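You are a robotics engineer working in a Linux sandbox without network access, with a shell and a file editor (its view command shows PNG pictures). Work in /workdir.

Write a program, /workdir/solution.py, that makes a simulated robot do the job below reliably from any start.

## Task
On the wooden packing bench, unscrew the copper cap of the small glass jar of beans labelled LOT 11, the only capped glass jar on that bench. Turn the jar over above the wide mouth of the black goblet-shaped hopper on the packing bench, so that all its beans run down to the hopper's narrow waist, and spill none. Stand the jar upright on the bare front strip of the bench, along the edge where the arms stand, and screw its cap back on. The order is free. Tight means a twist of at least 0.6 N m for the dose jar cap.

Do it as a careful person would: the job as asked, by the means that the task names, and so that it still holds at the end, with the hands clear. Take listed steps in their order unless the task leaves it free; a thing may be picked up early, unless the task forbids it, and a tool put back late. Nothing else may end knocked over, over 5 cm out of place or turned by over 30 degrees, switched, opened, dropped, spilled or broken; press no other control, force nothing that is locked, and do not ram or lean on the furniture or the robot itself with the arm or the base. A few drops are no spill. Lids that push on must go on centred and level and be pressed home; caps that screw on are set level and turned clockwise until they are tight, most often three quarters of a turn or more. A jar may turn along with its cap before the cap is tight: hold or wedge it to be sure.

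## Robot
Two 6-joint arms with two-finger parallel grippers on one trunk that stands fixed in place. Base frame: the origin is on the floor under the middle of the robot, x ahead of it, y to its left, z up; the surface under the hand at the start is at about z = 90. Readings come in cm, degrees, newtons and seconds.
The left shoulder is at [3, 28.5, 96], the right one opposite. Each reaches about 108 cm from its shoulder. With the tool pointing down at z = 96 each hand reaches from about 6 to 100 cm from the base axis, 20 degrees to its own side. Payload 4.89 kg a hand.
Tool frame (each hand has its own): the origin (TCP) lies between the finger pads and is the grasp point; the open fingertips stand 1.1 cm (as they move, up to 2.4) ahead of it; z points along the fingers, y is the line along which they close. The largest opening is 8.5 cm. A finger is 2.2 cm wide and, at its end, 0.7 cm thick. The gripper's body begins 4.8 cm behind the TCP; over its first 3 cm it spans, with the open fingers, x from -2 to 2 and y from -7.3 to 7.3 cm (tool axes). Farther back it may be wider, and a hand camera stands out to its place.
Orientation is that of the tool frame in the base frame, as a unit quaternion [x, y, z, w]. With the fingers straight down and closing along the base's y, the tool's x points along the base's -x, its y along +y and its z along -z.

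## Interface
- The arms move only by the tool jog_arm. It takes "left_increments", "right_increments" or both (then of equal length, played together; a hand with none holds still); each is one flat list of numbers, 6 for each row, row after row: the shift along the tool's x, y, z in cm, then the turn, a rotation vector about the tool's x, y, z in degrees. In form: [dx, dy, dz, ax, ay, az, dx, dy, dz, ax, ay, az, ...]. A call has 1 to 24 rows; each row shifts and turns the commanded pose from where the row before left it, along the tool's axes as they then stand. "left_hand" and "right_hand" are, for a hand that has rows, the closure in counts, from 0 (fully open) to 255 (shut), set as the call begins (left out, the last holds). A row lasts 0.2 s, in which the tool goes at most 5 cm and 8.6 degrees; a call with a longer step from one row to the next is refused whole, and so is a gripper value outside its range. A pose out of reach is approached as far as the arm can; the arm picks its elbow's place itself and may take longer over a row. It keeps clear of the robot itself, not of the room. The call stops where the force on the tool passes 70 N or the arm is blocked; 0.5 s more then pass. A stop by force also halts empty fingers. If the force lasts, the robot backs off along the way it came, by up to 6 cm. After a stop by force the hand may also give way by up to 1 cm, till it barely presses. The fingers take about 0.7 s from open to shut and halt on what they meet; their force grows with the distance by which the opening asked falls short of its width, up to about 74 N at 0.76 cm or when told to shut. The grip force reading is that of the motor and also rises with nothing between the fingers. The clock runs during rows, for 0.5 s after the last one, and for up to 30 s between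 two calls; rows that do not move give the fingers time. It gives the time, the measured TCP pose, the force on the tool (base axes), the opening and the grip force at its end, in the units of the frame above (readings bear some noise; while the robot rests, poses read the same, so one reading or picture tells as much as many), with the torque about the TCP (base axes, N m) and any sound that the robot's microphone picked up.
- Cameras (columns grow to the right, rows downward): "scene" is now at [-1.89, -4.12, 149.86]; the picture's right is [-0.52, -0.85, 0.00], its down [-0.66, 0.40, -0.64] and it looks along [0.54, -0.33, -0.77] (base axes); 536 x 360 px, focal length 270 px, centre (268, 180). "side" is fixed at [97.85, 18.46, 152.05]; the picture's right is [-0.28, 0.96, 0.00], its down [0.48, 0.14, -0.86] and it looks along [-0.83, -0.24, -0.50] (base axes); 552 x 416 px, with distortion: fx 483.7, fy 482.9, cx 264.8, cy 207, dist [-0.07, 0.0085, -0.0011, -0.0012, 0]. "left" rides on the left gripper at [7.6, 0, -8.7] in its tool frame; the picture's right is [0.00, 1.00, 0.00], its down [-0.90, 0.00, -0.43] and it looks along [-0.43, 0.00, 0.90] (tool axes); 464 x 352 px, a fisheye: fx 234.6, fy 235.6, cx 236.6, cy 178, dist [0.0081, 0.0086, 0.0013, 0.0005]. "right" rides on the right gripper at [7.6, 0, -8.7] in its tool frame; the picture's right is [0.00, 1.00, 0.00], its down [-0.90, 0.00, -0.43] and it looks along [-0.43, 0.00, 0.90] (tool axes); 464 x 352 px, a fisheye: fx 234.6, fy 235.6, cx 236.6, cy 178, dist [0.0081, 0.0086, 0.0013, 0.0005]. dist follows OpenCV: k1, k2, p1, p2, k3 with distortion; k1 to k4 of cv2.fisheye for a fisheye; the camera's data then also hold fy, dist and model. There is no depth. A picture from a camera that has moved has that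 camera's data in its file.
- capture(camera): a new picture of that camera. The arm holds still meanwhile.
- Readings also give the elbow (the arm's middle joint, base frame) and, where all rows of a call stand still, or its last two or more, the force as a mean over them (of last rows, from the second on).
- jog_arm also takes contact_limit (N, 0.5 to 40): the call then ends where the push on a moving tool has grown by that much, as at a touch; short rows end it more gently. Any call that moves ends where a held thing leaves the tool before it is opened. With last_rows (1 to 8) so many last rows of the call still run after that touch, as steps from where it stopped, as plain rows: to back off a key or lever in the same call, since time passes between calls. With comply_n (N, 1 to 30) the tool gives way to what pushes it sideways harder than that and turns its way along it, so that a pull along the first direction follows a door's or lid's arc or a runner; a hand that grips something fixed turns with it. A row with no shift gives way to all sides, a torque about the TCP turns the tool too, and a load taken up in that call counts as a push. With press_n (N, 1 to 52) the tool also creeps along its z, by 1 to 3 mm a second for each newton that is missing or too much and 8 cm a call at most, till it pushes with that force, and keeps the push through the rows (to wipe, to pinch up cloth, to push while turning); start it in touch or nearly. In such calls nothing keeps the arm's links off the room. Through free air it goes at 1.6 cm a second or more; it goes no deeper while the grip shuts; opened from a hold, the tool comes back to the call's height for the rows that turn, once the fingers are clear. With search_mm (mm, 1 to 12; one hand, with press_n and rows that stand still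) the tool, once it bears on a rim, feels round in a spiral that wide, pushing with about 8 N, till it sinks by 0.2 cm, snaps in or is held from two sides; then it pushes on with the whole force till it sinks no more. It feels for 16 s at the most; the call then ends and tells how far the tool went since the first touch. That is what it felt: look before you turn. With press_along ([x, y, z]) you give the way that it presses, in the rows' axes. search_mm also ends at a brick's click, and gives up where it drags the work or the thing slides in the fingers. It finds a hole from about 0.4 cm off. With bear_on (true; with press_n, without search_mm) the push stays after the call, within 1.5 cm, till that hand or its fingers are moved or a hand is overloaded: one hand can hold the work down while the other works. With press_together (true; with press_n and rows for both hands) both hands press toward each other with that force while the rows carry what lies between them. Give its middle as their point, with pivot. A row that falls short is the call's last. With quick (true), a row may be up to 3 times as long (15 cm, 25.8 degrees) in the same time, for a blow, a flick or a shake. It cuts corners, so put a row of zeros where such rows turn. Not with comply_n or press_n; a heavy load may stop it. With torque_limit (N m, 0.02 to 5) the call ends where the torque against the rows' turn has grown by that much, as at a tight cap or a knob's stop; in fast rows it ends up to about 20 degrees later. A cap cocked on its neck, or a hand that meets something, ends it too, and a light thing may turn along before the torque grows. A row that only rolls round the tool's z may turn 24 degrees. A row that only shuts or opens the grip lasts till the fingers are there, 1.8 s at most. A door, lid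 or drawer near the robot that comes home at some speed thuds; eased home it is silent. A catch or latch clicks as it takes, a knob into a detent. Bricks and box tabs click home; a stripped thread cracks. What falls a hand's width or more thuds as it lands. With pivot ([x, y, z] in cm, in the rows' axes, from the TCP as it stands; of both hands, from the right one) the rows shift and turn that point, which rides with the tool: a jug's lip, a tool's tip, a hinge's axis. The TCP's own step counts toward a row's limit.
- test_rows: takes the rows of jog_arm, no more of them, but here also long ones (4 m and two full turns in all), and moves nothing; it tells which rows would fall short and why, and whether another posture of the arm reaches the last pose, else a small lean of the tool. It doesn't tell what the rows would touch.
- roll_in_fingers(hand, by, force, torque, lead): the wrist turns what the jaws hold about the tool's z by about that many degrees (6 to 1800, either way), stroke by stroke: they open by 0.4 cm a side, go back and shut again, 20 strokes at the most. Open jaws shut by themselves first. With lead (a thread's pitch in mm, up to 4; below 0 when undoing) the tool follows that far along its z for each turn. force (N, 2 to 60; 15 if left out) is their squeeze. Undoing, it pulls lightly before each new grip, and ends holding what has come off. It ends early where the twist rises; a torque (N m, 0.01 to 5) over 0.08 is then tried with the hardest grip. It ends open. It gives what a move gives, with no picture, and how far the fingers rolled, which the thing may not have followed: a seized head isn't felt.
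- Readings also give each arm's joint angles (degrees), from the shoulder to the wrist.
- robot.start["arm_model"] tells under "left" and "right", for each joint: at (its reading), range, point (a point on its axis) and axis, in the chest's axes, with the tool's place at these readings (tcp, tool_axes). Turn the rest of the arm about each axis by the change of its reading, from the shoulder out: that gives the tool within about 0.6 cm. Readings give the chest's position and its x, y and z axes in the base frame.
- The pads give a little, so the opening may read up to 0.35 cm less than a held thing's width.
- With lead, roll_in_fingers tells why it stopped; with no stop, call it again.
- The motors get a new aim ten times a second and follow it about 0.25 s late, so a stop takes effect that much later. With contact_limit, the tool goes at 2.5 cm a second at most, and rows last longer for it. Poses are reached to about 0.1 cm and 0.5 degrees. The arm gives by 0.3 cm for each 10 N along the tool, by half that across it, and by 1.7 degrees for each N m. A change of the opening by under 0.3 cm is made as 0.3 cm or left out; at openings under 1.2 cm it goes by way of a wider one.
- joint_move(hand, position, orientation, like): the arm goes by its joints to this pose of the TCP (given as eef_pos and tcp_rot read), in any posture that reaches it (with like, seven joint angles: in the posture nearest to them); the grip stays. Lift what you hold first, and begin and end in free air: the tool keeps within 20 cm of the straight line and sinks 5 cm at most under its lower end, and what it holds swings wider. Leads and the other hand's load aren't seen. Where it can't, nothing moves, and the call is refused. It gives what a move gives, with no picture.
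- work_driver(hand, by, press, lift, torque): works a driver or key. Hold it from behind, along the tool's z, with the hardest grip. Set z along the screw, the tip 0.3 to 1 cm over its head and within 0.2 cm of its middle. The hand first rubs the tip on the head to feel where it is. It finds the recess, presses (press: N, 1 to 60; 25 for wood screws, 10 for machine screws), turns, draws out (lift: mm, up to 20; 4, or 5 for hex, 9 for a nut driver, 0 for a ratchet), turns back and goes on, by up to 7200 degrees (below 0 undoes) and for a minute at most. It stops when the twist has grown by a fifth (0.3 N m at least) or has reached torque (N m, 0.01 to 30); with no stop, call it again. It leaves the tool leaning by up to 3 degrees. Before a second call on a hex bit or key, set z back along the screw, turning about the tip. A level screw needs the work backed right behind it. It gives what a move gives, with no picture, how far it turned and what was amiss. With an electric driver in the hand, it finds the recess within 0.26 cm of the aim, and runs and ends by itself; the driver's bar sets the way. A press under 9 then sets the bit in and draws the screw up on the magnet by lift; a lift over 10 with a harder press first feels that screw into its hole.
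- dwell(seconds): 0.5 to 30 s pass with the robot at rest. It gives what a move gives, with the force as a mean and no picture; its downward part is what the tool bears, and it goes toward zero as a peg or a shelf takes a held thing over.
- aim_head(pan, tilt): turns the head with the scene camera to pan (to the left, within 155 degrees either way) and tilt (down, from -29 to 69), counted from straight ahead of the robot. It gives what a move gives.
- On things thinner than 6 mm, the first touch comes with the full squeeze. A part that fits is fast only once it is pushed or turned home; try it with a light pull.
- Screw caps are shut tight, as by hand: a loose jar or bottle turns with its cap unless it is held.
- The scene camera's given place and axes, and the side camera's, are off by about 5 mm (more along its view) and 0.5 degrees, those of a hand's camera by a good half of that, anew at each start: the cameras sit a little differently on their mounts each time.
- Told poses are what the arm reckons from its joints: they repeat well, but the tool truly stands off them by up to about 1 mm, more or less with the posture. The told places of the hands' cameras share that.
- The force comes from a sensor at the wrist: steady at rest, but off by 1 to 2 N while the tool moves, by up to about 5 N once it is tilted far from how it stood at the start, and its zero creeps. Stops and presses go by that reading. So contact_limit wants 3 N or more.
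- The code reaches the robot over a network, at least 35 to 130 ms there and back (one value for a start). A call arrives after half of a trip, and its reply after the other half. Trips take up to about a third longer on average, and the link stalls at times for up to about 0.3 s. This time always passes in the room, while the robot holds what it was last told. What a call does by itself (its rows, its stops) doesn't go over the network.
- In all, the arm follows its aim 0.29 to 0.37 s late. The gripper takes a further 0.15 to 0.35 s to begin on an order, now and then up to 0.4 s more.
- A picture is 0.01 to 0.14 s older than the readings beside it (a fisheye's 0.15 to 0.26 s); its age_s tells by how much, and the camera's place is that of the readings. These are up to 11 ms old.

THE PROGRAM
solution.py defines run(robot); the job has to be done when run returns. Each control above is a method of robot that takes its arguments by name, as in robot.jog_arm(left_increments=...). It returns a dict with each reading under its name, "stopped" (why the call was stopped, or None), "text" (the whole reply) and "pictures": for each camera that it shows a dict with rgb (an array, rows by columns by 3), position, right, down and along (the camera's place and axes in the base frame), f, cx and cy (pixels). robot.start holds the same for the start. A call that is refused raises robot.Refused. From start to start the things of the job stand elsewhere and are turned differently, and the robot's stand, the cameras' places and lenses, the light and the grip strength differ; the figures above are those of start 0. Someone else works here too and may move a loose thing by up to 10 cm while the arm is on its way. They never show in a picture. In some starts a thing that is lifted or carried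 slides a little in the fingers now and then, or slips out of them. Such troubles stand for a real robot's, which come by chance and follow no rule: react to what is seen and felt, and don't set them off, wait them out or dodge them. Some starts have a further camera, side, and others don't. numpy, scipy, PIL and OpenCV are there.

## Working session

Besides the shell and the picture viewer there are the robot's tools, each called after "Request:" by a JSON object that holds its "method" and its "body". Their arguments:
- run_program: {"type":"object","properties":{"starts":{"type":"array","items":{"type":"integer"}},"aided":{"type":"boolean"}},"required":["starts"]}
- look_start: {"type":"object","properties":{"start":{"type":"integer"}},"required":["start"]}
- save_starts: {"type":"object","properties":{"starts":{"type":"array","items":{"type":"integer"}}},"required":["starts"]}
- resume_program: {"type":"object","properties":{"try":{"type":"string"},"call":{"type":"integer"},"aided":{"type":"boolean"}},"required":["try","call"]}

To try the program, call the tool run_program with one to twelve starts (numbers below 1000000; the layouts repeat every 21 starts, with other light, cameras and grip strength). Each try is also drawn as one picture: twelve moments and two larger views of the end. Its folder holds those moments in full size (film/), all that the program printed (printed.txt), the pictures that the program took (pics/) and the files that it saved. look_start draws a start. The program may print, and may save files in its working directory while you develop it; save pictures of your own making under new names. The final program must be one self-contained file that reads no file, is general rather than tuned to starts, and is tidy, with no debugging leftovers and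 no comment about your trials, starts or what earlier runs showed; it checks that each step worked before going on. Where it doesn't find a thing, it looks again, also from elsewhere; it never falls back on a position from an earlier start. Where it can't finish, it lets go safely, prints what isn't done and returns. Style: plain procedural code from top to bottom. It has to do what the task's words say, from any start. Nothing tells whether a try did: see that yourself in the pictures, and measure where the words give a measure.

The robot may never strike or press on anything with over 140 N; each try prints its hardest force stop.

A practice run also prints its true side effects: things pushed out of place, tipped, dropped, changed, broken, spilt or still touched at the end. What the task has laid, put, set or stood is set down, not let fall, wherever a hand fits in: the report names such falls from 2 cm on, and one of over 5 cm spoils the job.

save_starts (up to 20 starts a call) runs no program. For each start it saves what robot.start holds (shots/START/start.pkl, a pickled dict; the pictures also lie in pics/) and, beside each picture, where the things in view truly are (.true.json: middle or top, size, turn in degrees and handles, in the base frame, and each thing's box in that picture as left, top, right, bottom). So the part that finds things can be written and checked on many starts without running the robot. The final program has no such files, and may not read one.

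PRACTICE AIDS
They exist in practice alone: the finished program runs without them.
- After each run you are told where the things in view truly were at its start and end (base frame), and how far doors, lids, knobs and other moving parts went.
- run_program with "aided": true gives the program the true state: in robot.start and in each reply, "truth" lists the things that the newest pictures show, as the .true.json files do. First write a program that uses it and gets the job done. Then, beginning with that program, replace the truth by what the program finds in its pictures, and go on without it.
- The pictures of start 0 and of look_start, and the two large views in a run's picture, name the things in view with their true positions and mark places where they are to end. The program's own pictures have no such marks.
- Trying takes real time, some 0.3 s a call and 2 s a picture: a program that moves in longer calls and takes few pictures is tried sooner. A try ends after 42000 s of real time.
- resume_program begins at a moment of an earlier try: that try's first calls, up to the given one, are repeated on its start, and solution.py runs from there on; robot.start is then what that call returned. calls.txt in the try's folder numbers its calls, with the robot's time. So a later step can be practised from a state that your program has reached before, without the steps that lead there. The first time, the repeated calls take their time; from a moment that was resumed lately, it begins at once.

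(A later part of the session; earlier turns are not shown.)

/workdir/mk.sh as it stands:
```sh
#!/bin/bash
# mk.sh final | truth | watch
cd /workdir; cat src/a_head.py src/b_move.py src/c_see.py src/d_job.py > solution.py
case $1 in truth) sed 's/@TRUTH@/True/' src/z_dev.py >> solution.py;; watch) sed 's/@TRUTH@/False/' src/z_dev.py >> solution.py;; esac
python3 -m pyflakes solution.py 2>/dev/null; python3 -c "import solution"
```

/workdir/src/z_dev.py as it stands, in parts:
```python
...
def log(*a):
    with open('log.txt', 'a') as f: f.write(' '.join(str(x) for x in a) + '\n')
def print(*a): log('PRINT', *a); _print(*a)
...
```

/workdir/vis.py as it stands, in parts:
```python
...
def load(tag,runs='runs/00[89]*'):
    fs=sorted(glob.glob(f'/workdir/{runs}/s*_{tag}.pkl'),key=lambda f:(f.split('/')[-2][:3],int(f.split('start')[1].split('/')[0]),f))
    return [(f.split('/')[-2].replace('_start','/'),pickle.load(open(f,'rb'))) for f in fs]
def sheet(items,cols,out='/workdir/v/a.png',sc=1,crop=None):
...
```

Request:
{"method": "run_program", "body": {"starts": [126,129,132,133,134,135,140,141,142,143,144,145], "aided": true}}

```text
start 126: the program ran to its end; ended at 257 s after 129 calls; force stops 0; side effects: none; picture: runs/025_start126/film.png
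truly, at the start (base frame, cm): single dose jar middle [48.0, 10.0, 93.7], turned 90.0 degrees; spare hopper middle [46.5, -5.5, 97.5], turned 139.0 degrees; bench edge top [42.5, 5.0, 90.0], turned -90.0 degrees; dose jar cap middle [48.0, 10.0, 97.1], turned 90.0 degrees
truly, at the end (base frame, cm): single dose jar middle [39.9, 13.9, 93.7], turned 96.0 degrees; spare hopper middle [46.5, -5.5, 97.5], turned 139.0 degrees; bench edge top [42.5, 5.0, 90.0], turned -90.0 degrees; dose jar cap middle [39.9, 13.9, 97.1], turned -105.0 degrees; dosing cup middle [66.0, 15.0, 93.3], turned -90.0 degrees; passed stamp middle [60.0, -32.5, 93.5], turned -90.0 degrees; probe thermometer middle [59.9, 34.3, 90.9], turned -100.0 degrees
Done.

start 129: the program ran to its end; ended at 257 s after 130 calls; force stops 0; side effects: none; picture: runs/025_start129/film.png
truly, at the start (base frame, cm): single dose jar middle [48.0, 10.0, 93.7], turned 90.0 degrees; spare hopper middle [47.4, -29.0, 97.5], turned -94.0 degrees; bench edge top [42.5, 5.0, 90.0], turned -90.0 degrees; dose jar cap middle [48.0, 10.0, 97.1], turned 90.0 degrees
truly, at the end (base frame, cm): single dose jar middle [40.5, 8.0, 93.7], turned 85.0 degrees; spare hopper middle [47.4, -29.0, 97.5], turned -94.0 degrees; bench edge top [42.5, 5.0, 90.0], turned -90.0 degrees; dose jar cap middle [40.5, 8.0, 97.1], turned -116.0 degrees; dosing cup middle [66.0, 15.0, 93.3], turned -90.0 degrees; index card middle [63.0, -9.0, 90.1], turned -87.0 degrees; passed stamp middle [60.0, -32.5, 93.5], turned -90.0 degrees; caddy tin middle [74.0, 3.0, 96.0], turned -90.0 degrees
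truly, parts that move: kitchen scale tare button slides from 0 (shut) to 2 (open) mm: -0 at the start, -0 to -0 on the way, -0 at the end
Done.

start 132: the program ran to its end; ended at 255 s after 128 calls; force stops 0; side effects: none; picture: runs/025_start132/film.png
truly, at the start (base frame, cm): single dose jar middle [53.0, 10.0, 93.7], turned 90.0 degrees; spare hopper middle [52.8, -31.4, 97.5], turned -55.0 degrees; bench edge top [47.5, 5.0, 90.0], turned -90.0 degrees; dose jar cap middle [53.0, 10.0, 97.1], turned 90.0 degrees; decaf stamp middle [65.0, -25.0, 93.5], turned -90.0 degrees; passed stamp middle [65.0, -32.5, 93.5], turned -90.0 degrees; index card middle [68.0, -9.0, 90.1], turned -87.0 degrees
truly, at the end (base frame, cm): single dose jar middle [44.8, 8.0, 93.7], turned 85.0 degrees; spare hopper middle [52.8, -31.4, 97.5], turned -56.0 degrees; bench edge top [47.5, 5.0, 90.0], turned -90.0 degrees; dose jar cap middle [44.8, 8.0, 97.1], turned -113.0 degrees; dosing cup middle [71.0, 15.0, 93.3], turned -90.0 degrees; index card middle [68.0, -9.0, 90.1], turned -87.0 degrees; caddy tin middle [79.0, 3.0, 96.0], turned -90.0 degrees
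Done.

start 133: the program ran to its end; ended at 248 s after 127 calls; force stops 0; side effects: none; picture: runs/025_start133/film.png
truly, at the start (base frame, cm): single dose jar middle [53.0, 10.0, 93.7], turned 90.0 degrees; spare hopper middle [50.2, -24.9, 97.5], turned 101.0 degrees; bench edge top [47.5, 5.0, 90.0], turned -90.0 degrees; dose jar cap middle [53.0, 10.0, 97.1], turned 90.0 degrees; decaf stamp middle [65.0, -25.0, 93.5], turned -90.0 degrees; passed stamp middle [65.0, -32.5, 93.5], turned -90.0 degrees
truly, at the end (base frame, cm): single dose jar middle [45.0, 8.0, 93.7], turned 86.0 degrees; spare hopper middle [50.2, -24.9, 97.5], turned 101.0 degrees; bench edge top [47.5, 5.0, 90.0], turned -90.0 degrees; dose jar cap middle [45.0, 8.0, 97.1], turned -113.0 degrees; dosing cup middle [71.0, 15.0, 93.3], turned -90.0 degrees; index card middle [68.0, -9.0, 90.1], turned -87.0 degrees; caddy tin middle [79.0, 3.0, 96.0], turned -90.0 degrees
Done.

start 134: the program ran to its end; ended at 266 s after 128 calls; force stops 0; side effects: none; picture: runs/025_start134/film.png
truly, at the start (base frame, cm): single dose jar middle [48.0, 15.0, 93.7], turned 90.0 degrees; spare hopper middle [45.8, -1.3, 97.5], turned 75.0 degrees; bench edge top [42.5, 10.0, 90.0], turned -90.0 degrees; dose jar cap middle [48.0, 15.0, 97.1], turned 90.0 degrees
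truly, at the end (base frame, cm): single dose jar middle [40.4, 18.8, 93.7], turned 106.0 degrees; spare hopper middle [45.8, -1.3, 97.5], turned 75.0 degrees; bench edge top [42.5, 10.0, 90.0], turned -90.0 degrees; dose jar cap middle [40.4, 18.8, 97.1], turned -96.0 degrees; dosing cup middle [66.0, 20.0, 93.3], turned -90.0 degrees; probe thermometer middle [59.9, 39.3, 90.9], turned -100.0 degrees; index card middle [63.0, -4.0, 90.1], turned -87.0 degrees; sample pouch middle [67.0, -58.0, 90.6]
Done.

start 135: the program ran to its end; ended at 263 s after 134 calls; force stops 0; side effects: none; picture: runs/025_start135/film.png
truly, at the start (base frame, cm): single dose jar middle [48.0, 10.0, 93.7], turned 90.0 degrees; spare hopper middle [37.3, -8.9, 97.5], turned 137.0 degrees; bench edge top [42.5, 5.0, 90.0], turned -90.0 degrees; dose jar cap middle [48.0, 10.0, 97.1], turned 90.0 degrees; dosing cup middle [66.0, 15.0, 93.3], turned -90.0 degrees; probe thermometer middle [59.9, 34.3, 90.9], turned -100.0 degrees
truly, at the end (base frame, cm): single dose jar middle [40.2, 10.3, 93.7], turned 88.0 degrees; spare hopper middle [37.3, -8.9, 97.5], turned 137.0 degrees; bench edge top [42.5, 5.0, 90.0], turned -90.0 degrees; dose jar cap middle [40.2, 10.3, 97.1], turned -132.0 degrees; dosing cup middle [66.0, 15.0, 93.3], turned -90.0 degrees; passed stamp middle [60.0, -32.5, 93.5], turned -90.0 degrees; index card middle [63.0, -9.0, 90.1], turned -87.0 degrees; probe thermometer middle [59.9, 34.3, 90.9], turned -100.0 degrees
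Done.

start 140: the program ran to its end; ended at 264 s after 130 calls; force stops 0; side effects: none; picture: runs/025_start140/film.png
truly, at the start (base frame, cm): single dose jar middle [53.0, 15.0, 93.7], turned 90.0 degrees; spare hopper middle [43.6, -28.0, 97.5], turned -131.0 degrees; bench edge top [47.5, 10.0, 90.0], turned -90.0 degrees; dose jar cap middle [53.0, 15.0, 97.1], turned 90.0 degrees; decaf stamp middle [65.0, -20.0, 93.5], turned -90.0 degrees
truly, at the end (base frame, cm): single dose jar middle [44.7, 8.0, 93.7], turned 87.0 degrees; spare hopper middle [43.6, -28.0, 97.5], turned -131.0 degrees; bench edge top [47.5, 10.0, 90.0], turned -90.0 degrees; dose jar cap middle [44.7, 8.0, 97.1], turned -122.0 degrees; dosing cup middle [71.0, 20.0, 93.3], turned -90.0 degrees; index card middle [68.0, -4.0, 90.1], turned -87.0 degrees; caddy tin middle [79.0, 8.0, 96.0], turned -90.0 degrees
Done.

start 141: the program ran to its end; ended at 249 s after 127 calls; force stops 0; side effects: none; picture: runs/025_start141/film.png
truly, at the start (base frame, cm): single dose jar middle [48.0, 10.0, 93.7], turned 90.0 degrees; spare hopper middle [38.6, -19.3, 97.5], turned 19.0 degrees; bench edge top [42.5, 5.0, 90.0], turned -90.0 degrees; dose jar cap middle [48.0, 10.0, 97.1], turned 90.0 degrees; decaf stamp middle [60.0, -25.0, 93.5], turned -90.0 degrees; passed stamp middle [60.0, -32.5, 93.5], turned -90.0 degrees; index card middle [63.0, -9.0, 90.1], turned -87.0 degrees
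truly, at the end (base frame, cm): single dose jar middle [39.8, 8.0, 93.7], turned 84.0 degrees; spare hopper middle [38.6, -19.3, 97.5], turned 19.0 degrees; bench edge top [42.5, 5.0, 90.0], turned -90.0 degrees; dose jar cap middle [39.8, 8.0, 97.1], turned -115.0 degrees; dosing cup middle [66.0, 15.0, 93.3], turned -90.0 degrees; index card middle [63.0, -9.0, 90.1], turned -87.0 degrees; passed stamp middle [60.0, -32.5, 93.5], turned -90.0 degrees; caddy tin middle [74.0, 3.0, 96.0], turned -90.0 degrees
truly, parts that move: kitchen scale tare button slides from 0 (shut) to 2 (open) mm: -0 at the start, -0 to -0 on the way, -0 at the end
Done.

start 142: the program ran to its end; ended at 252 s after 129 calls; force stops 0; side effects: none; picture: runs/025_start142/film.png
truly, at the start (base frame, cm): single dose jar middle [53.0, 5.0, 93.7], turned 90.0 degrees; spare hopper middle [55.0, -31.3, 97.5], turned 5.0 degrees; bench edge top [47.5, 0.0, 90.0], turned -90.0 degrees; dose jar cap middle [53.0, 5.0, 97.1], turned 90.0 degrees; decaf stamp middle [65.0, -30.0, 93.5], turned -90.0 degrees; passed stamp middle [65.0, -37.5, 93.5], turned -90.0 degrees; index card middle [68.0, -14.0, 90.1], turned -87.0 degrees
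truly, at the end (base frame, cm): single dose jar middle [45.0, 8.1, 93.7], turned 86.0 degrees; spare hopper middle [55.0, -31.3, 97.5], turned 5.0 degrees; bench edge top [47.5, 0.0, 90.0], turned -90.0 degrees; dose jar cap middle [45.0, 8.1, 97.1], turned -109.0 degrees; dosing cup middle [71.0, 10.0, 93.3], turned -90.0 degrees; probe thermometer middle [64.9, 29.3, 90.9], turned -100.0 degrees; passed stamp middle [65.0, -37.5, 93.5], turned -90.0 degrees; index card middle [68.0, -14.0, 90.1], turned -87.0 degrees
Done.

start 143: the program ran to its end; ended at 254 s after 128 calls; force stops 0; side effects: none; picture: runs/025_start143/film.png
truly, at the start (base frame, cm): single dose jar middle [48.0, 5.0, 93.7], turned 90.0 degrees; spare hopper middle [44.5, -9.5, 97.5], turned -53.0 degrees; bench edge top [42.5, 0.0, 90.0], turned -90.0 degrees; decaf stamp middle [60.0, -30.0, 93.5], turned -90.0 degrees; dose jar cap middle [48.0, 5.0, 97.1], turned 90.0 degrees; passed stamp middle [60.0, -37.5, 93.5], turned -90.0 degrees; index card middle [63.0, -14.0, 90.1], turned -87.0 degrees
truly, at the end (base frame, cm): single dose jar middle [39.6, 10.2, 93.7], turned 82.0 degrees; spare hopper middle [44.5, -9.5, 97.5], turned -53.0 degrees; bench edge top [42.5, 0.0, 90.0], turned -90.0 degrees; dose jar cap middle [39.6, 10.2, 97.1], turned -125.0 degrees; dosing cup middle [66.0, 10.0, 93.3], turned -90.0 degrees; passed stamp middle [60.0, -37.5, 93.5], turned -90.0 degrees; probe thermometer middle [59.9, 29.3, 90.9], turned -100.0 degrees; decaf stamp middle [60.0, -30.0, 93.5], turned -90.0 degrees
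Done.

start 144: the program ran to its end; ended at 252 s after 129 calls; force stops 0; side effects: none; picture: runs/025_start144/film.png
truly, at the start (base frame, cm): single dose jar middle [53.0, 5.0, 93.7], turned 90.0 degrees; spare hopper middle [43.6, -13.6, 97.5], turned -94.0 degrees; bench edge top [47.5, 0.0, 90.0], turned -90.0 degrees; dose jar cap middle [53.0, 5.0, 97.1], turned 90.0 degrees
truly, at the end (base frame, cm): single dose jar middle [45.2, 8.0, 93.7], turned 86.0 degrees; spare hopper middle [43.6, -13.6, 97.5], turned -94.0 degrees; bench edge top [47.5, 0.0, 90.0], turned -90.0 degrees; dose jar cap middle [45.2, 8.0, 97.1], turned -113.0 degrees; dosing cup middle [71.0, 10.0, 93.3], turned -90.0 degrees; probe thermometer middle [64.9, 29.3, 90.9], turned -100.0 degrees; passed stamp middle [65.0, -37.5, 93.5], turned -90.0 degrees; index card middle [68.0, -14.0, 90.1], turned -87.0 degrees
Done.

start 145: the program ran to its end; ended at 261 s after 128 calls; force stops 0; side effects: none; picture: runs/025_start145/film.png
truly, at the start (base frame, cm): single dose jar middle [53.0, 15.0, 93.7], turned 90.0 degrees; spare hopper middle [44.3, -6.9, 97.5], turned 48.0 degrees; bench edge top [47.5, 10.0, 90.0], turned -90.0 degrees; dose jar cap middle [53.0, 15.0, 97.1], turned 90.0 degrees
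truly, at the end (base frame, cm): single dose jar middle [44.9, 13.1, 93.7], turned 92.0 degrees; spare hopper middle [44.3, -6.9, 97.5], turned 48.0 degrees; bench edge top [47.5, 10.0, 90.0], turned -90.0 degrees; dose jar cap middle [44.9, 13.1, 97.1], turned -112.0 degrees; dosing cup middle [71.0, 20.0, 93.3], turned -90.0 degrees; index card middle [68.0, -4.0, 90.1], turned -87.0 degrees
Done.
```

```bash
cd /workdir && for d in runs/025_*; do echo -n "$(basename $d) "; grep "twist<screw" $d/log.txt | tail -1 | grep -o "F \[[^]]*\] Tz [-0-9.]*" | tr '\n' ' '; grep LEVEL $d/log.txt | awk '{printf "%s ", $2}'; echo; done; python3 slides.py runs/025 0.5 | cut -c1-200 | head -30; python3 - <<'EOF'
import re,glob,collections,numpy as np
S=collections.defaultdict(list)
for f in glob.glob('/workdir/runs/02[3-5]_*/log.txt'):
    for l in open(f):
        m=re.match(r'\s+SEE \d+ (\w+) (\w+) (.*) err (.*) score ([\d.]+)',l)
        if m and m[2] not in('beans_left','find_edge'):
            e=None if m[4]=='None' else np.linalg.norm(np.array(m[4].strip('[]').split(),float))
            S[m[1],m[2]].append((float(m[5]),e,f.split('/')[-2]))
for k,v in S.items():
    ok=[x for x in v if x[1] is not None and x[2]!='023_start116']
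    print(k,len(v),'none',[(x[0],x[2]) for x in v if x[1] is None and x[2]!='023_start116'],'minscore',min(x[0] for x in ok),'maxerr %.2f'%max(x[1] for x in ok))
EOF
```

```text
025_start126 F [-0.5, -2.4, 0.3] Tz 1.13 
025_start129 F [1.0, -1.0, 1.0] Tz 1.12 
025_start132 F [-0.1, -1.6, 1.3] Tz 1.01 
025_start133 F [-2.0, -2.9, 1.4] Tz 1.0 
025_start134 F [-1.2, -4.0, 0.3] Tz 1.0 
025_start135 F [-2.5, -5.0, 0.1] Tz 1.13 
025_start140 F [-0.5, -2.8, -0.1] Tz 1.11 
025_start141 F [-2.3, -4.8, 2.0] Tz 1.0 
025_start142 F [0.1, -2.6, -0.4] Tz 1.01 
025_start143 F [0.4, 0.4, 0.5] Tz 1.0 
025_start144 F [-0.1, -2.3, 0.6] Tz 1.13 
025_start145 F [0.1, -1.8, 0.3] Tz 1.01 
runs/025_start126/log.txt
  PRINT Done.
runs/025_start129/log.txt
  PRINT Done.
runs/025_start132/log.txt
  75 t152.1 move<stand_jar<clamp_jar<empty_jar:  jar [44.4, 8.2, 99.3] y87.0 t2 rel [-0.18  0.02 -0.38] w5.12  <- [ 0.25 -0.01 -0.06]
  PRINT Done.
runs/025_start133/log.txt
  PRINT Done.
runs/025_start134/log.txt
  PRINT Done.
runs/025_start135/log.txt
  PRINT Done.
runs/025_start140/log.txt
  PRINT Done.
runs/025_start141/log.txt
  18 t30.6 move<stand_jar<clamp_jar<open_jar:  jar [38.9, 8.3, 94.2] y86.0 t10 rel [-1.45 -0.02 -0.53] w5.16  <- [ 0.4  -0.06 -0.11]
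  PRINT Done.
runs/025_start142/log.txt
  PRINT Done.
runs/025_start143/log.txt
  18 t31.9 move<stand_jar<clamp_jar<open_jar:  jar [39.0, 10.3, 94.1] y89.0 t10 rel [-1.47  0.03 -0.31] w5.08  <- [ 0.3   0.01 -0.29]
  PRINT Done.
runs/025_start144/log.txt
  PRINT Done.
runs/025_start145/log.txt
  68 t139.2 pour<empty_jar:  jar [45.0, -8.2, 113.2] y-142.0 t150 rel [ 0.95 -0.09 -0.54] w5.11  <- [ 0.24 -0.01 -0.28]
  PRINT Done.
('locate_hopper', 'find_hopper') 41 none [] minscore 0.6 maxerr 0.75
('locate_jar', 'find_capped_jar') 20 none [] minscore 0.75 maxerr 0.78
('take_jar', 'find_capped_jar') 48 none [] minscore 0.57 maxerr 0.62
('locate_cap', 'find_cap') 52 none [(0.29, '024_start137'), (0.27, '023_start117'), (0.32, '024_start116'), (0.28, '024_start117'), (0.28, '023_start106'), (0.29, '024_start106')] minscore 0.46 maxerr 0.52
('pour', 'find_hopper') 19 none [] minscore 0.33 maxerr 0.70
('run', 'find_capped_jar') 19 none [] minscore 0.63 maxerr 0.78
('take_jar', 'find_open_jar') 4 none [] minscore 0.81 maxerr 1.16
```

View /workdir/runs/025_start132/film.png

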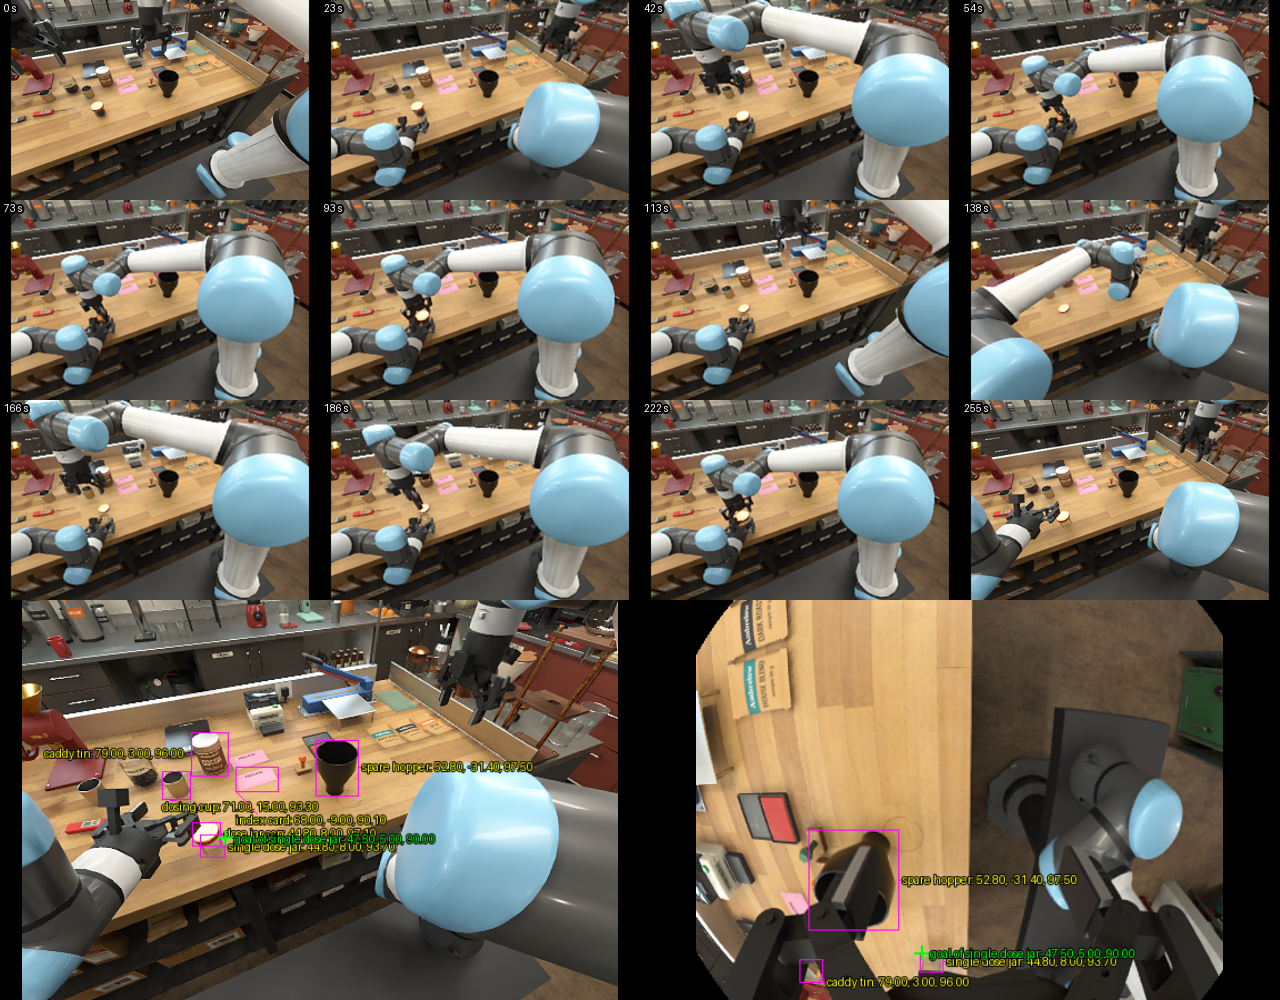

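```bash
cd /workdir && python3 - <<'EOF'
import pickle,glob
for r in ['025_start134','025_start143','025_start140','025_start142']:
    f=sorted(glob.glob(f'runs/{r}/s*_run_find_capped_jar.pkl'))[-1]
    K=pickle.load(open(f,'rb'))['K']
    print(r,{k:v for k,v in K['bench edge'].items() if k!='box'},K['single dose jar']['centre'],K['single dose jar'].get('tilt'))
EOF
./mk.sh final; wc solution.py; awk 'length>120' solution.py; python3 - <<'EOF'
import ast,re
s=open('/workdir/solution.py').read()
t=ast.parse(s)
names=[n.name for n in t.body if isinstance(n,(ast.FunctionDef,ast.ClassDef))]
for n in t.body:
    if isinstance(n,ast.Assign):
        for x in ast.walk(n.targets[0]):
            if isinstance(x,ast.Name): names.append(x.id)
print('used once:',[n for n in names if len(re.findall(r'\b'+n+r'\b',s))<2])
print([l for l in s.splitlines() if re.search(r'open\(|truth|pickle|import ',l)])
EOF
```

```text
025_start134 {'name': 'bench edge', 'top': [42.5, 10.0, 90.0], 'size': [190.0, 23.0], 'yaw': -90.0} [40.4, 18.8, 93.7] 0
025_start143 {'name': 'bench edge', 'top': [42.5, 0.0, 90.0], 'size': [190.0, 23.0], 'yaw': -90.0} [39.6, 10.2, 93.7] 0
025_start140 {'name': 'bench edge', 'top': [47.5, 10.0, 90.0], 'size': [190.0, 23.0], 'yaw': -90.0} [44.7, 8.0, 93.7] 0
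025_start142 {'name': 'bench edge', 'top': [47.5, 0.0, 90.0], 'size': [190.0, 23.0], 'yaw': -90.0} [45.0, 8.1, 93.7] 0
  724  4049 32025 solution.py
used once: []
['import cv2', 'import numpy as np', 'from scipy.spatial.transform import Rotation']
```

Request:
{"method": "run_program", "body": {"starts": [200,201,202,203,204,205,206,207,208,209,210,211], "aided": false}}

```text
start 200: the program ran to its end; ended at 244 s after 128 calls; force stops 0; side effects: none; picture: runs/026_start200/film.png
truly, at the start (base frame, cm): single dose jar middle [48.0, 5.0, 93.7], turned 90.0 degrees; spare hopper middle [39.0, -13.1, 97.5], turned 100.0 degrees; bench edge top [42.5, 0.0, 90.0], turned -90.0 degrees; dose jar cap middle [48.0, 5.0, 97.1], turned 90.0 degrees; decaf stamp middle [60.0, -30.0, 93.5], turned -90.0 degrees; dosing cup middle [66.0, 10.0, 93.3], turned -90.0 degrees; index card middle [63.0, -14.0, 90.1], turned -87.0 degrees; passed stamp middle [60.0, -37.5, 93.5], turned -90.0 degrees; probe thermometer middle [59.9, 29.3, 90.9], turned -100.0 degrees
truly, at the end (base frame, cm): single dose jar middle [40.0, 8.0, 93.7], turned 86.0 degrees; spare hopper middle [39.0, -13.1, 97.5], turned 100.0 degrees; bench edge top [42.5, 0.0, 90.0], turned -90.0 degrees; dose jar cap middle [40.0, 8.0, 97.1], turned -104.0 degrees; dosing cup middle [66.0, 10.0, 93.3], turned -90.0 degrees; passed stamp middle [60.0, -37.5, 93.5], turned -90.0 degrees; probe thermometer middle [59.9, 29.3, 90.9], turned -100.0 degrees; decaf stamp middle [60.0, -30.0, 93.5], turned -90.0 degrees
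Done.

start 201: the program ran to its end; ended at 257 s after 130 calls; force stops 0; side effects: none; picture: runs/026_start201/film.png
truly, at the start (base frame, cm): single dose jar middle [43.0, 5.0, 93.7], turned 90.0 degrees; spare hopper middle [44.0, -15.4, 97.5], turned -147.0 degrees; bench edge top [37.5, 0.0, 90.0], turned -90.0 degrees; decaf stamp middle [55.0, -30.0, 93.5], turned -90.0 degrees; dose jar cap middle [43.0, 5.0, 97.1], turned 90.0 degrees; passed stamp middle [55.0, -37.5, 93.5], turned -90.0 degrees; index card middle [58.0, -14.0, 90.1], turned -87.0 degrees; caddy tin middle [69.0, -2.0, 96.0], turned -90.0 degrees
truly, at the end (base frame, cm): single dose jar middle [35.2, 7.9, 93.7], turned 87.0 degrees; spare hopper middle [44.0, -15.4, 97.5], turned -147.0 degrees; bench edge top [37.5, 0.0, 90.0], turned -90.0 degrees; dose jar cap middle [35.2, 7.9, 97.1], turned -112.0 degrees; passed stamp middle [55.0, -37.5, 93.5], turned -90.0 degrees; dosing cup middle [61.0, 10.0, 93.3], turned -90.0 degrees; decaf stamp middle [55.0, -30.0, 93.5], turned -90.0 degrees; probe thermometer middle [54.9, 29.3, 90.9], turned -100.0 degrees; sample pouch middle [62.0, -68.0, 90.6]; ink pad middle [67.0, -42.0, 90.8], turned -90.0 degrees; index card middle [58.0, -14.0, 90.1], turned -87.0 degrees
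Done.

start 202: the program ran to its end; ended at 250 s after 129 calls; force stops 0; side effects: none; picture: runs/026_start202/film.png
truly, at the start (base frame, cm): single dose jar middle [53.0, 10.0, 93.7], turned 90.0 degrees; spare hopper middle [41.2, -22.1, 97.5], turned -56.0 degrees; bench edge top [47.5, 5.0, 90.0], turned -90.0 degrees; dose jar cap middle [53.0, 10.0, 97.1], turned 90.0 degrees; dosing cup middle [71.0, 15.0, 93.3], turned -90.0 degrees
truly, at the end (base frame, cm): single dose jar middle [44.6, 8.0, 93.7], turned 85.0 degrees; spare hopper middle [41.2, -22.1, 97.5], turned -56.0 degrees; bench edge top [47.5, 5.0, 90.0], turned -90.0 degrees; dose jar cap middle [44.6, 8.0, 97.1], turned -113.0 degrees; dosing cup middle [71.0, 15.0, 93.3], turned -90.0 degrees; index card middle [68.0, -9.0, 90.1], turned -87.0 degrees
Done.

start 203: the program ran to its end; ended at 264 s after 129 calls; force stops 0; side effects: none; picture: runs/026_start203/film.png
truly, at the start (base frame, cm): single dose jar middle [53.0, 15.0, 93.7], turned 90.0 degrees; spare hopper middle [43.6, -28.0, 97.5], turned -131.0 degrees; bench edge top [47.5, 10.0, 90.0], turned -90.0 degrees; dose jar cap middle [53.0, 15.0, 97.1], turned 90.0 degrees
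truly, at the end (base frame, cm): single dose jar middle [45.0, 8.0, 93.7], turned 86.0 degrees; spare hopper middle [43.6, -28.0, 97.5], turned -131.0 degrees; bench edge top [47.5, 10.0, 90.0], turned -90.0 degrees; dose jar cap middle [45.0, 8.0, 97.1], turned -119.0 degrees; dosing cup middle [71.0, 20.0, 93.3], turned -90.0 degrees; index card middle [68.0, -4.0, 90.1], turned -87.0 degrees; caddy tin middle [79.0, 8.0, 96.0], turned -90.0 degrees
Done.

start 204: the program ran to its end; ended at 268 s after 129 calls; force stops 0; side effects: none; picture: runs/026_start204/film.png
truly, at the start (base frame, cm): single dose jar middle [48.0, 10.0, 93.7], turned 90.0 degrees; spare hopper middle [38.5, -19.2, 97.5], turned 15.0 degrees; bench edge top [42.5, 5.0, 90.0], turned -90.0 degrees; decaf stamp middle [60.0, -25.0, 93.5], turned -90.0 degrees; dose jar cap middle [48.0, 10.0, 97.1], turned 90.0 degrees; passed stamp middle [60.0, -32.5, 93.5], turned -90.0 degrees; index card middle [63.0, -9.0, 90.1], turned -87.0 degrees
truly, at the end (base frame, cm): single dose jar middle [39.9, 7.9, 93.7], turned 85.0 degrees; spare hopper middle [38.5, -19.2, 97.5], turned 15.0 degrees; bench edge top [42.5, 5.0, 90.0], turned -90.0 degrees; dose jar cap middle [39.9, 7.9, 97.1], turned -116.0 degrees; dosing cup middle [66.0, 15.0, 93.3], turned -90.0 degrees; index card middle [63.0, -9.0, 90.1], turned -87.0 degrees; passed stamp middle [60.0, -32.5, 93.5], turned -90.0 degrees; caddy tin middle [74.0, 3.0, 96.0], turned -90.0 degrees
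truly, parts that move: kitchen scale tare button slides from 0 (shut) to 2 (open) mm: -0 at the start, -0 to -0 on the way, -0 at the end
Done.

start 205: the program ran to its end; ended at 334 s after 166 calls; force stops 0; side effects: none; picture: runs/026_start205/film.png
truly, at the start (base frame, cm): single dose jar middle [53.0, 5.0, 93.7], turned 90.0 degrees; spare hopper middle [55.0, -31.3, 97.5], turned 5.0 degrees; bench edge top [47.5, 0.0, 90.0], turned -90.0 degrees; dose jar cap middle [53.0, 5.0, 97.1], turned 90.0 degrees
truly, at the end (base frame, cm): single dose jar middle [45.3, 8.0, 93.7], turned 87.0 degrees; spare hopper middle [55.0, -31.3, 97.5], turned 5.0 degrees; bench edge top [47.5, 0.0, 90.0], turned -90.0 degrees; dose jar cap middle [45.3, 8.0, 97.1], turned -125.0 degrees; dosing cup middle [71.0, 10.0, 93.3], turned -90.0 degrees; probe thermometer middle [64.9, 29.3, 90.9], turned -100.0 degrees; passed stamp middle [65.0, -37.5, 93.5], turned -90.0 degrees; index card middle [68.0, -14.0, 90.1], turned -87.0 degrees
Trying again: the left hand lost what it held.
Done.

start 206: the program ran to its end; ended at 247 s after 127 calls; force stops 0; side effects: none; picture: runs/026_start206/film.png
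truly, at the start (base frame, cm): single dose jar middle [48.0, 5.0, 93.7], turned 90.0 degrees; spare hopper middle [44.5, -9.5, 97.5], turned -53.0 degrees; bench edge top [42.5, 0.0, 90.0], turned -90.0 degrees; dose jar cap middle [48.0, 5.0, 97.1], turned 90.0 degrees; decaf stamp middle [60.0, -30.0, 93.5], turned -90.0 degrees; index card middle [63.0, -14.0, 90.1], turned -87.0 degrees; passed stamp middle [60.0, -37.5, 93.5], turned -90.0 degrees; dosing cup middle [66.0, 10.0, 93.3], turned -90.0 degrees
truly, at the end (base frame, cm): single dose jar middle [39.8, 9.9, 93.7], turned 88.0 degrees; spare hopper middle [44.5, -9.5, 97.5], turned -54.0 degrees; bench edge top [42.5, 0.0, 90.0], turned -90.0 degrees; dose jar cap middle [39.8, 9.9, 97.1], turned -107.0 degrees; dosing cup middle [66.0, 10.0, 93.3], turned -90.0 degrees; passed stamp middle [60.0, -37.5, 93.5], turned -90.0 degrees; probe thermometer middle [59.9, 29.3, 90.9], turned -100.0 degrees; decaf stamp middle [60.0, -30.0, 93.5], turned -90.0 degrees
Done.

start 207: the program ran to its end; ended at 241 s after 129 calls; force stops 0; side effects: none; picture: runs/026_start207/film.png
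truly, at the start (base frame, cm): single dose jar middle [53.0, 5.0, 93.7], turned 90.0 degrees; spare hopper middle [43.6, -13.6, 97.5], turned -94.0 degrees; bench edge top [47.5, 0.0, 90.0], turned -90.0 degrees; dose jar cap middle [53.0, 5.0, 97.1], turned 90.0 degrees; probe thermometer middle [64.9, 29.3, 90.9], turned -100.0 degrees
truly, at the end (base frame, cm): single dose jar middle [44.5, 8.0, 93.7], turned 86.0 degrees; spare hopper middle [43.6, -13.6, 97.5], turned -94.0 degrees; bench edge top [47.5, 0.0, 90.0], turned -90.0 degrees; dose jar cap middle [44.5, 8.0, 97.1], turned -109.0 degrees; dosing cup middle [71.0, 10.0, 93.3], turned -90.0 degrees; probe thermometer middle [64.9, 29.3, 90.9], turned -100.0 degrees; passed stamp middle [65.0, -37.5, 93.5], turned -90.0 degrees
Done.

start 208: the program ran to its end; ended at 265 s after 129 calls; force stops 0; side effects: none; picture: runs/026_start208/film.png
truly, at the start (base frame, cm): single dose jar middle [53.0, 15.0, 93.7], turned 90.0 degrees; spare hopper middle [44.3, -6.9, 97.5], turned 48.0 degrees; bench edge top [47.5, 10.0, 90.0], turned -90.0 degrees; dose jar cap middle [53.0, 15.0, 97.1], turned 90.0 degrees; decaf stamp middle [65.0, -20.0, 93.5], turned -90.0 degrees
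truly, at the end (base frame, cm): single dose jar middle [44.8, 12.7, 93.7], turned 91.0 degrees; spare hopper middle [44.3, -6.9, 97.5], turned 48.0 degrees; bench edge top [47.5, 10.0, 90.0], turned -90.0 degrees; dose jar cap middle [44.8, 12.7, 97.1], turned -112.0 degrees; dosing cup middle [71.0, 20.0, 93.3], turned -90.0 degrees; index card middle [68.0, -4.0, 90.1], turned -87.0 degrees
Done.

start 209: the program ran to its end; ended at 263 s after 129 calls; force stops 0; side effects: none; picture: runs/026_start209/film.png
truly, at the start (base frame, cm): single dose jar middle [48.0, 10.0, 93.7], turned 90.0 degrees; spare hopper middle [43.3, -6.6, 97.5], turned 156.0 degrees; bench edge top [42.5, 5.0, 90.0], turned -90.0 degrees; dose jar cap middle [48.0, 10.0, 97.1], turned 90.0 degrees; dosing cup middle [66.0, 15.0, 93.3], turned -90.0 degrees; decaf stamp middle [60.0, -25.0, 93.5], turned -90.0 degrees; probe thermometer middle [59.9, 34.3, 90.9], turned -100.0 degrees
truly, at the end (base frame, cm): single dose jar middle [39.9, 12.6, 93.7], turned 94.0 degrees; spare hopper middle [43.3, -6.6, 97.5], turned 156.0 degrees; bench edge top [42.5, 5.0, 90.0], turned -90.0 degrees; dose jar cap middle [39.9, 12.6, 97.1], turned -106.0 degrees; dosing cup middle [66.0, 15.0, 93.3], turned -90.0 degrees; passed stamp middle [60.0, -32.5, 93.5], turned -90.0 degrees; probe thermometer middle [59.9, 34.3, 90.9], turned -100.0 degrees; index card middle [63.0, -9.0, 90.1], turned -87.0 degrees
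Done.

start 210: the program ran to its end; ended at 251 s after 129 calls; force stops 0; side effects: none; picture: runs/026_start210/film.png
truly, at the start (base frame, cm): single dose jar middle [48.0, 10.0, 93.7], turned 90.0 degrees; spare hopper middle [46.5, -5.5, 97.5], turned 139.0 degrees; bench edge top [42.5, 5.0, 90.0], turned -90.0 degrees; dose jar cap middle [48.0, 10.0, 97.1], turned 90.0 degrees; dosing cup middle [66.0, 15.0, 93.3], turned -90.0 degrees; probe thermometer middle [59.9, 34.3, 90.9], turned -100.0 degrees; decaf stamp middle [60.0, -25.0, 93.5], turned -90.0 degrees; index card middle [63.0, -9.0, 90.1], turned -87.0 degrees
truly, at the end (base frame, cm): single dose jar middle [40.0, 13.8, 93.7], turned 96.0 degrees; spare hopper middle [46.5, -5.5, 97.5], turned 139.0 degrees; bench edge top [42.5, 5.0, 90.0], turned -90.0 degrees; dose jar cap middle [40.0, 13.8, 97.1], turned -105.0 degrees; dosing cup middle [66.0, 15.0, 93.3], turned -90.0 degrees; passed stamp middle [60.0, -32.5, 93.5], turned -90.0 degrees; probe thermometer middle [59.9, 34.3, 90.9], turned -100.0 degrees
Done.

start 211: the program ran to its end; ended at 250 s after 129 calls; force stops 0; side effects: none; picture: runs/026_start211/film.png
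truly, at the start (base frame, cm): single dose jar middle [43.0, 10.0, 93.7], turned 90.0 degrees; spare hopper middle [43.0, -13.2, 97.5], turned -99.0 degrees; bench edge top [37.5, 5.0, 90.0], turned -90.0 degrees; dose jar cap middle [43.0, 10.0, 97.1], turned 90.0 degrees; probe thermometer middle [54.9, 34.3, 90.9], turned -100.0 degrees; cup of grounds middle [67.0, 38.0, 93.3], turned -90.0 degrees; dosing cup middle [61.0, 15.0, 93.3], turned -90.0 degrees; roasted bean jar middle [71.0, 25.0, 95.0], turned -90.0 degrees; bench brush middle [55.0, 57.0, 90.7], turned -82.0 degrees; decaf stamp middle [55.0, -25.0, 93.5], turned -90.0 degrees
truly, at the end (base frame, cm): single dose jar middle [35.0, 8.1, 93.7], turned 85.0 degrees; spare hopper middle [43.0, -13.2, 97.5], turned -99.0 degrees; bench edge top [37.5, 5.0, 90.0], turned -90.0 degrees; dose jar cap middle [35.0, 8.1, 97.1], turned -109.0 degrees; dosing cup middle [61.0, 15.0, 93.3], turned -90.0 degrees; passed stamp middle [55.0, -32.5, 93.5], turned -90.0 degrees; sample pouch middle [62.0, -63.0, 90.6]; index card middle [58.0, -9.0, 90.1], turned -87.0 degrees; decaf stamp middle [55.0, -25.0, 93.5], turned -90.0 degrees; caddy tin middle [69.0, 3.0, 96.0], turned -90.0 degrees
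truly, parts that move: kitchen scale tare button slides from 0 (shut) to 2 (open) mm: -0 at the start, -0 to -0 on the way, -0 at the end
Done.
```

```bash
cd /workdir && ls runs/026_start200/pics runs/026_start200/film runs/026_start205/pics | grep -v json | tr '\n' ' '; cat vis.py | head -30
```

```text
runs/026_start200/film: 00_0s.png 01_22s.png 02_41s.png 03_53s.png 04_71s.png 05_90s.png 06_110s.png 07_134s.png 08_160s.png 09_178s.png 10_213s.png 11_244s.png  runs/026_start200/pics: 000_left.png 000_right.png 000_scene.png 000_side.png 002_right.png 006_left.png 012_left.png 016_left.png 071_right.png 077_right.png 079_left.png 082_left.png 084_left.png 116_left.png 118_right.png 158_left.png  runs/026_start205/pics: 000_left.png 000_right.png 000_scene.png 000_side.png 002_right.png 006_left.png 012_left.png 017_left.png 073_right.png 078_right.png 081_left.png 089_left.png 093_left.png 118_left.png 123_right.png 125_left.png 128_left.png 131_left.png 160_left.png 162_right.png 202_left.png import pickle,glob,sys,numpy as np,cv2
def load(tag,runs='runs/00[89]*'):
    fs=sorted(glob.glob(f'/workdir/{runs}/s*_{tag}.pkl'),key=lambda f:(f.split('/')[-2][:3],int(f.split('start')[1].split('/')[0]),f))
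    return [(f.split('/')[-2].replace('_start','/'),pickle.load(open(f,'rb'))) for f in fs]
def sheet(items,cols,out='/workdir/v/a.png',sc=1,crop=None):
    ims=[]
    for n,im in items:
        if im.ndim==2: im=np.dstack([im]*3)
        im=np.ascontiguousarray(np.clip(im,0,255).astype('uint8')[:,:,::-1])
        if crop: im=im[crop[1]:crop[3],crop[0]:crop[2]]
        im=cv2.resize(im,None,fx=sc,fy=sc,interpolation=cv2.INTER_CUBIC if sc>1 else cv2.INTER_AREA)
        cv2.putText(im,str(n),(3,12),0,0.45,(0,255,255),1); ims.append(im)
    while len(ims)%cols: ims.append(ims[0]*0)
    cv2.imwrite(out,np.vstack([np.hstack(ims[i:i+cols]) for i in range(0,len(ims),cols)]))
```

View /workdir/runs/026_start205/film.png

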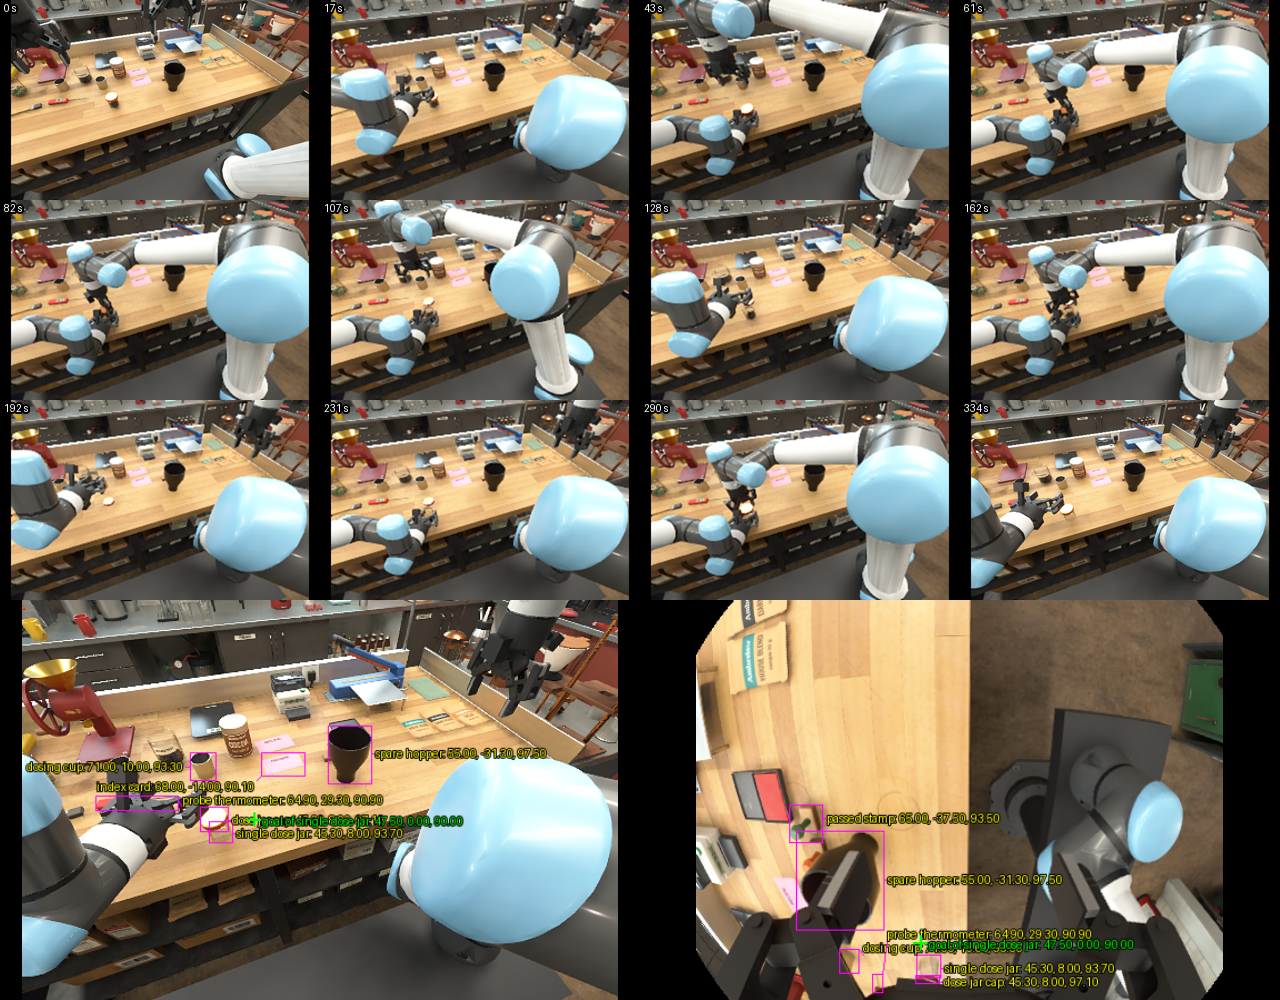

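```bash
cd /workdir && cat > chk.py <<'EOF'
import sys,glob,cv2,numpy as np
from vis import sheet
runs=sorted(glob.glob(f'runs/{sys.argv[1]}_*'),key=lambda r:int(r.split('start')[1]))
rd=lambda f: cv2.imread(f)[:,:,::-1]
a=[];b=[];c=[]
for r in runs:
    n=r.split('start')[1]
    L=sorted(glob.glob(r+'/pics/*_left.png'))
    a+= [(n+' before',rd(L[-5])[150:352,130:340]),(n+' after',rd(L[-2])[150:352,130:340])]
    b.append((n,rd(L[-1])))
    c.append((n,rd(sorted(glob.glob(r+'/film/*.png'))[-1])))
sheet(a,6,'v/a.png'); sheet(b,4,'v/b.png',sc=0.75); sheet(c,3,'v/c.png',sc=0.8 if c[0][1].shape[1]<600 else 0.7)
print(c[0][1].shape)
EOF
python3 chk.py 026
```

```text
(400, 640, 3)
```

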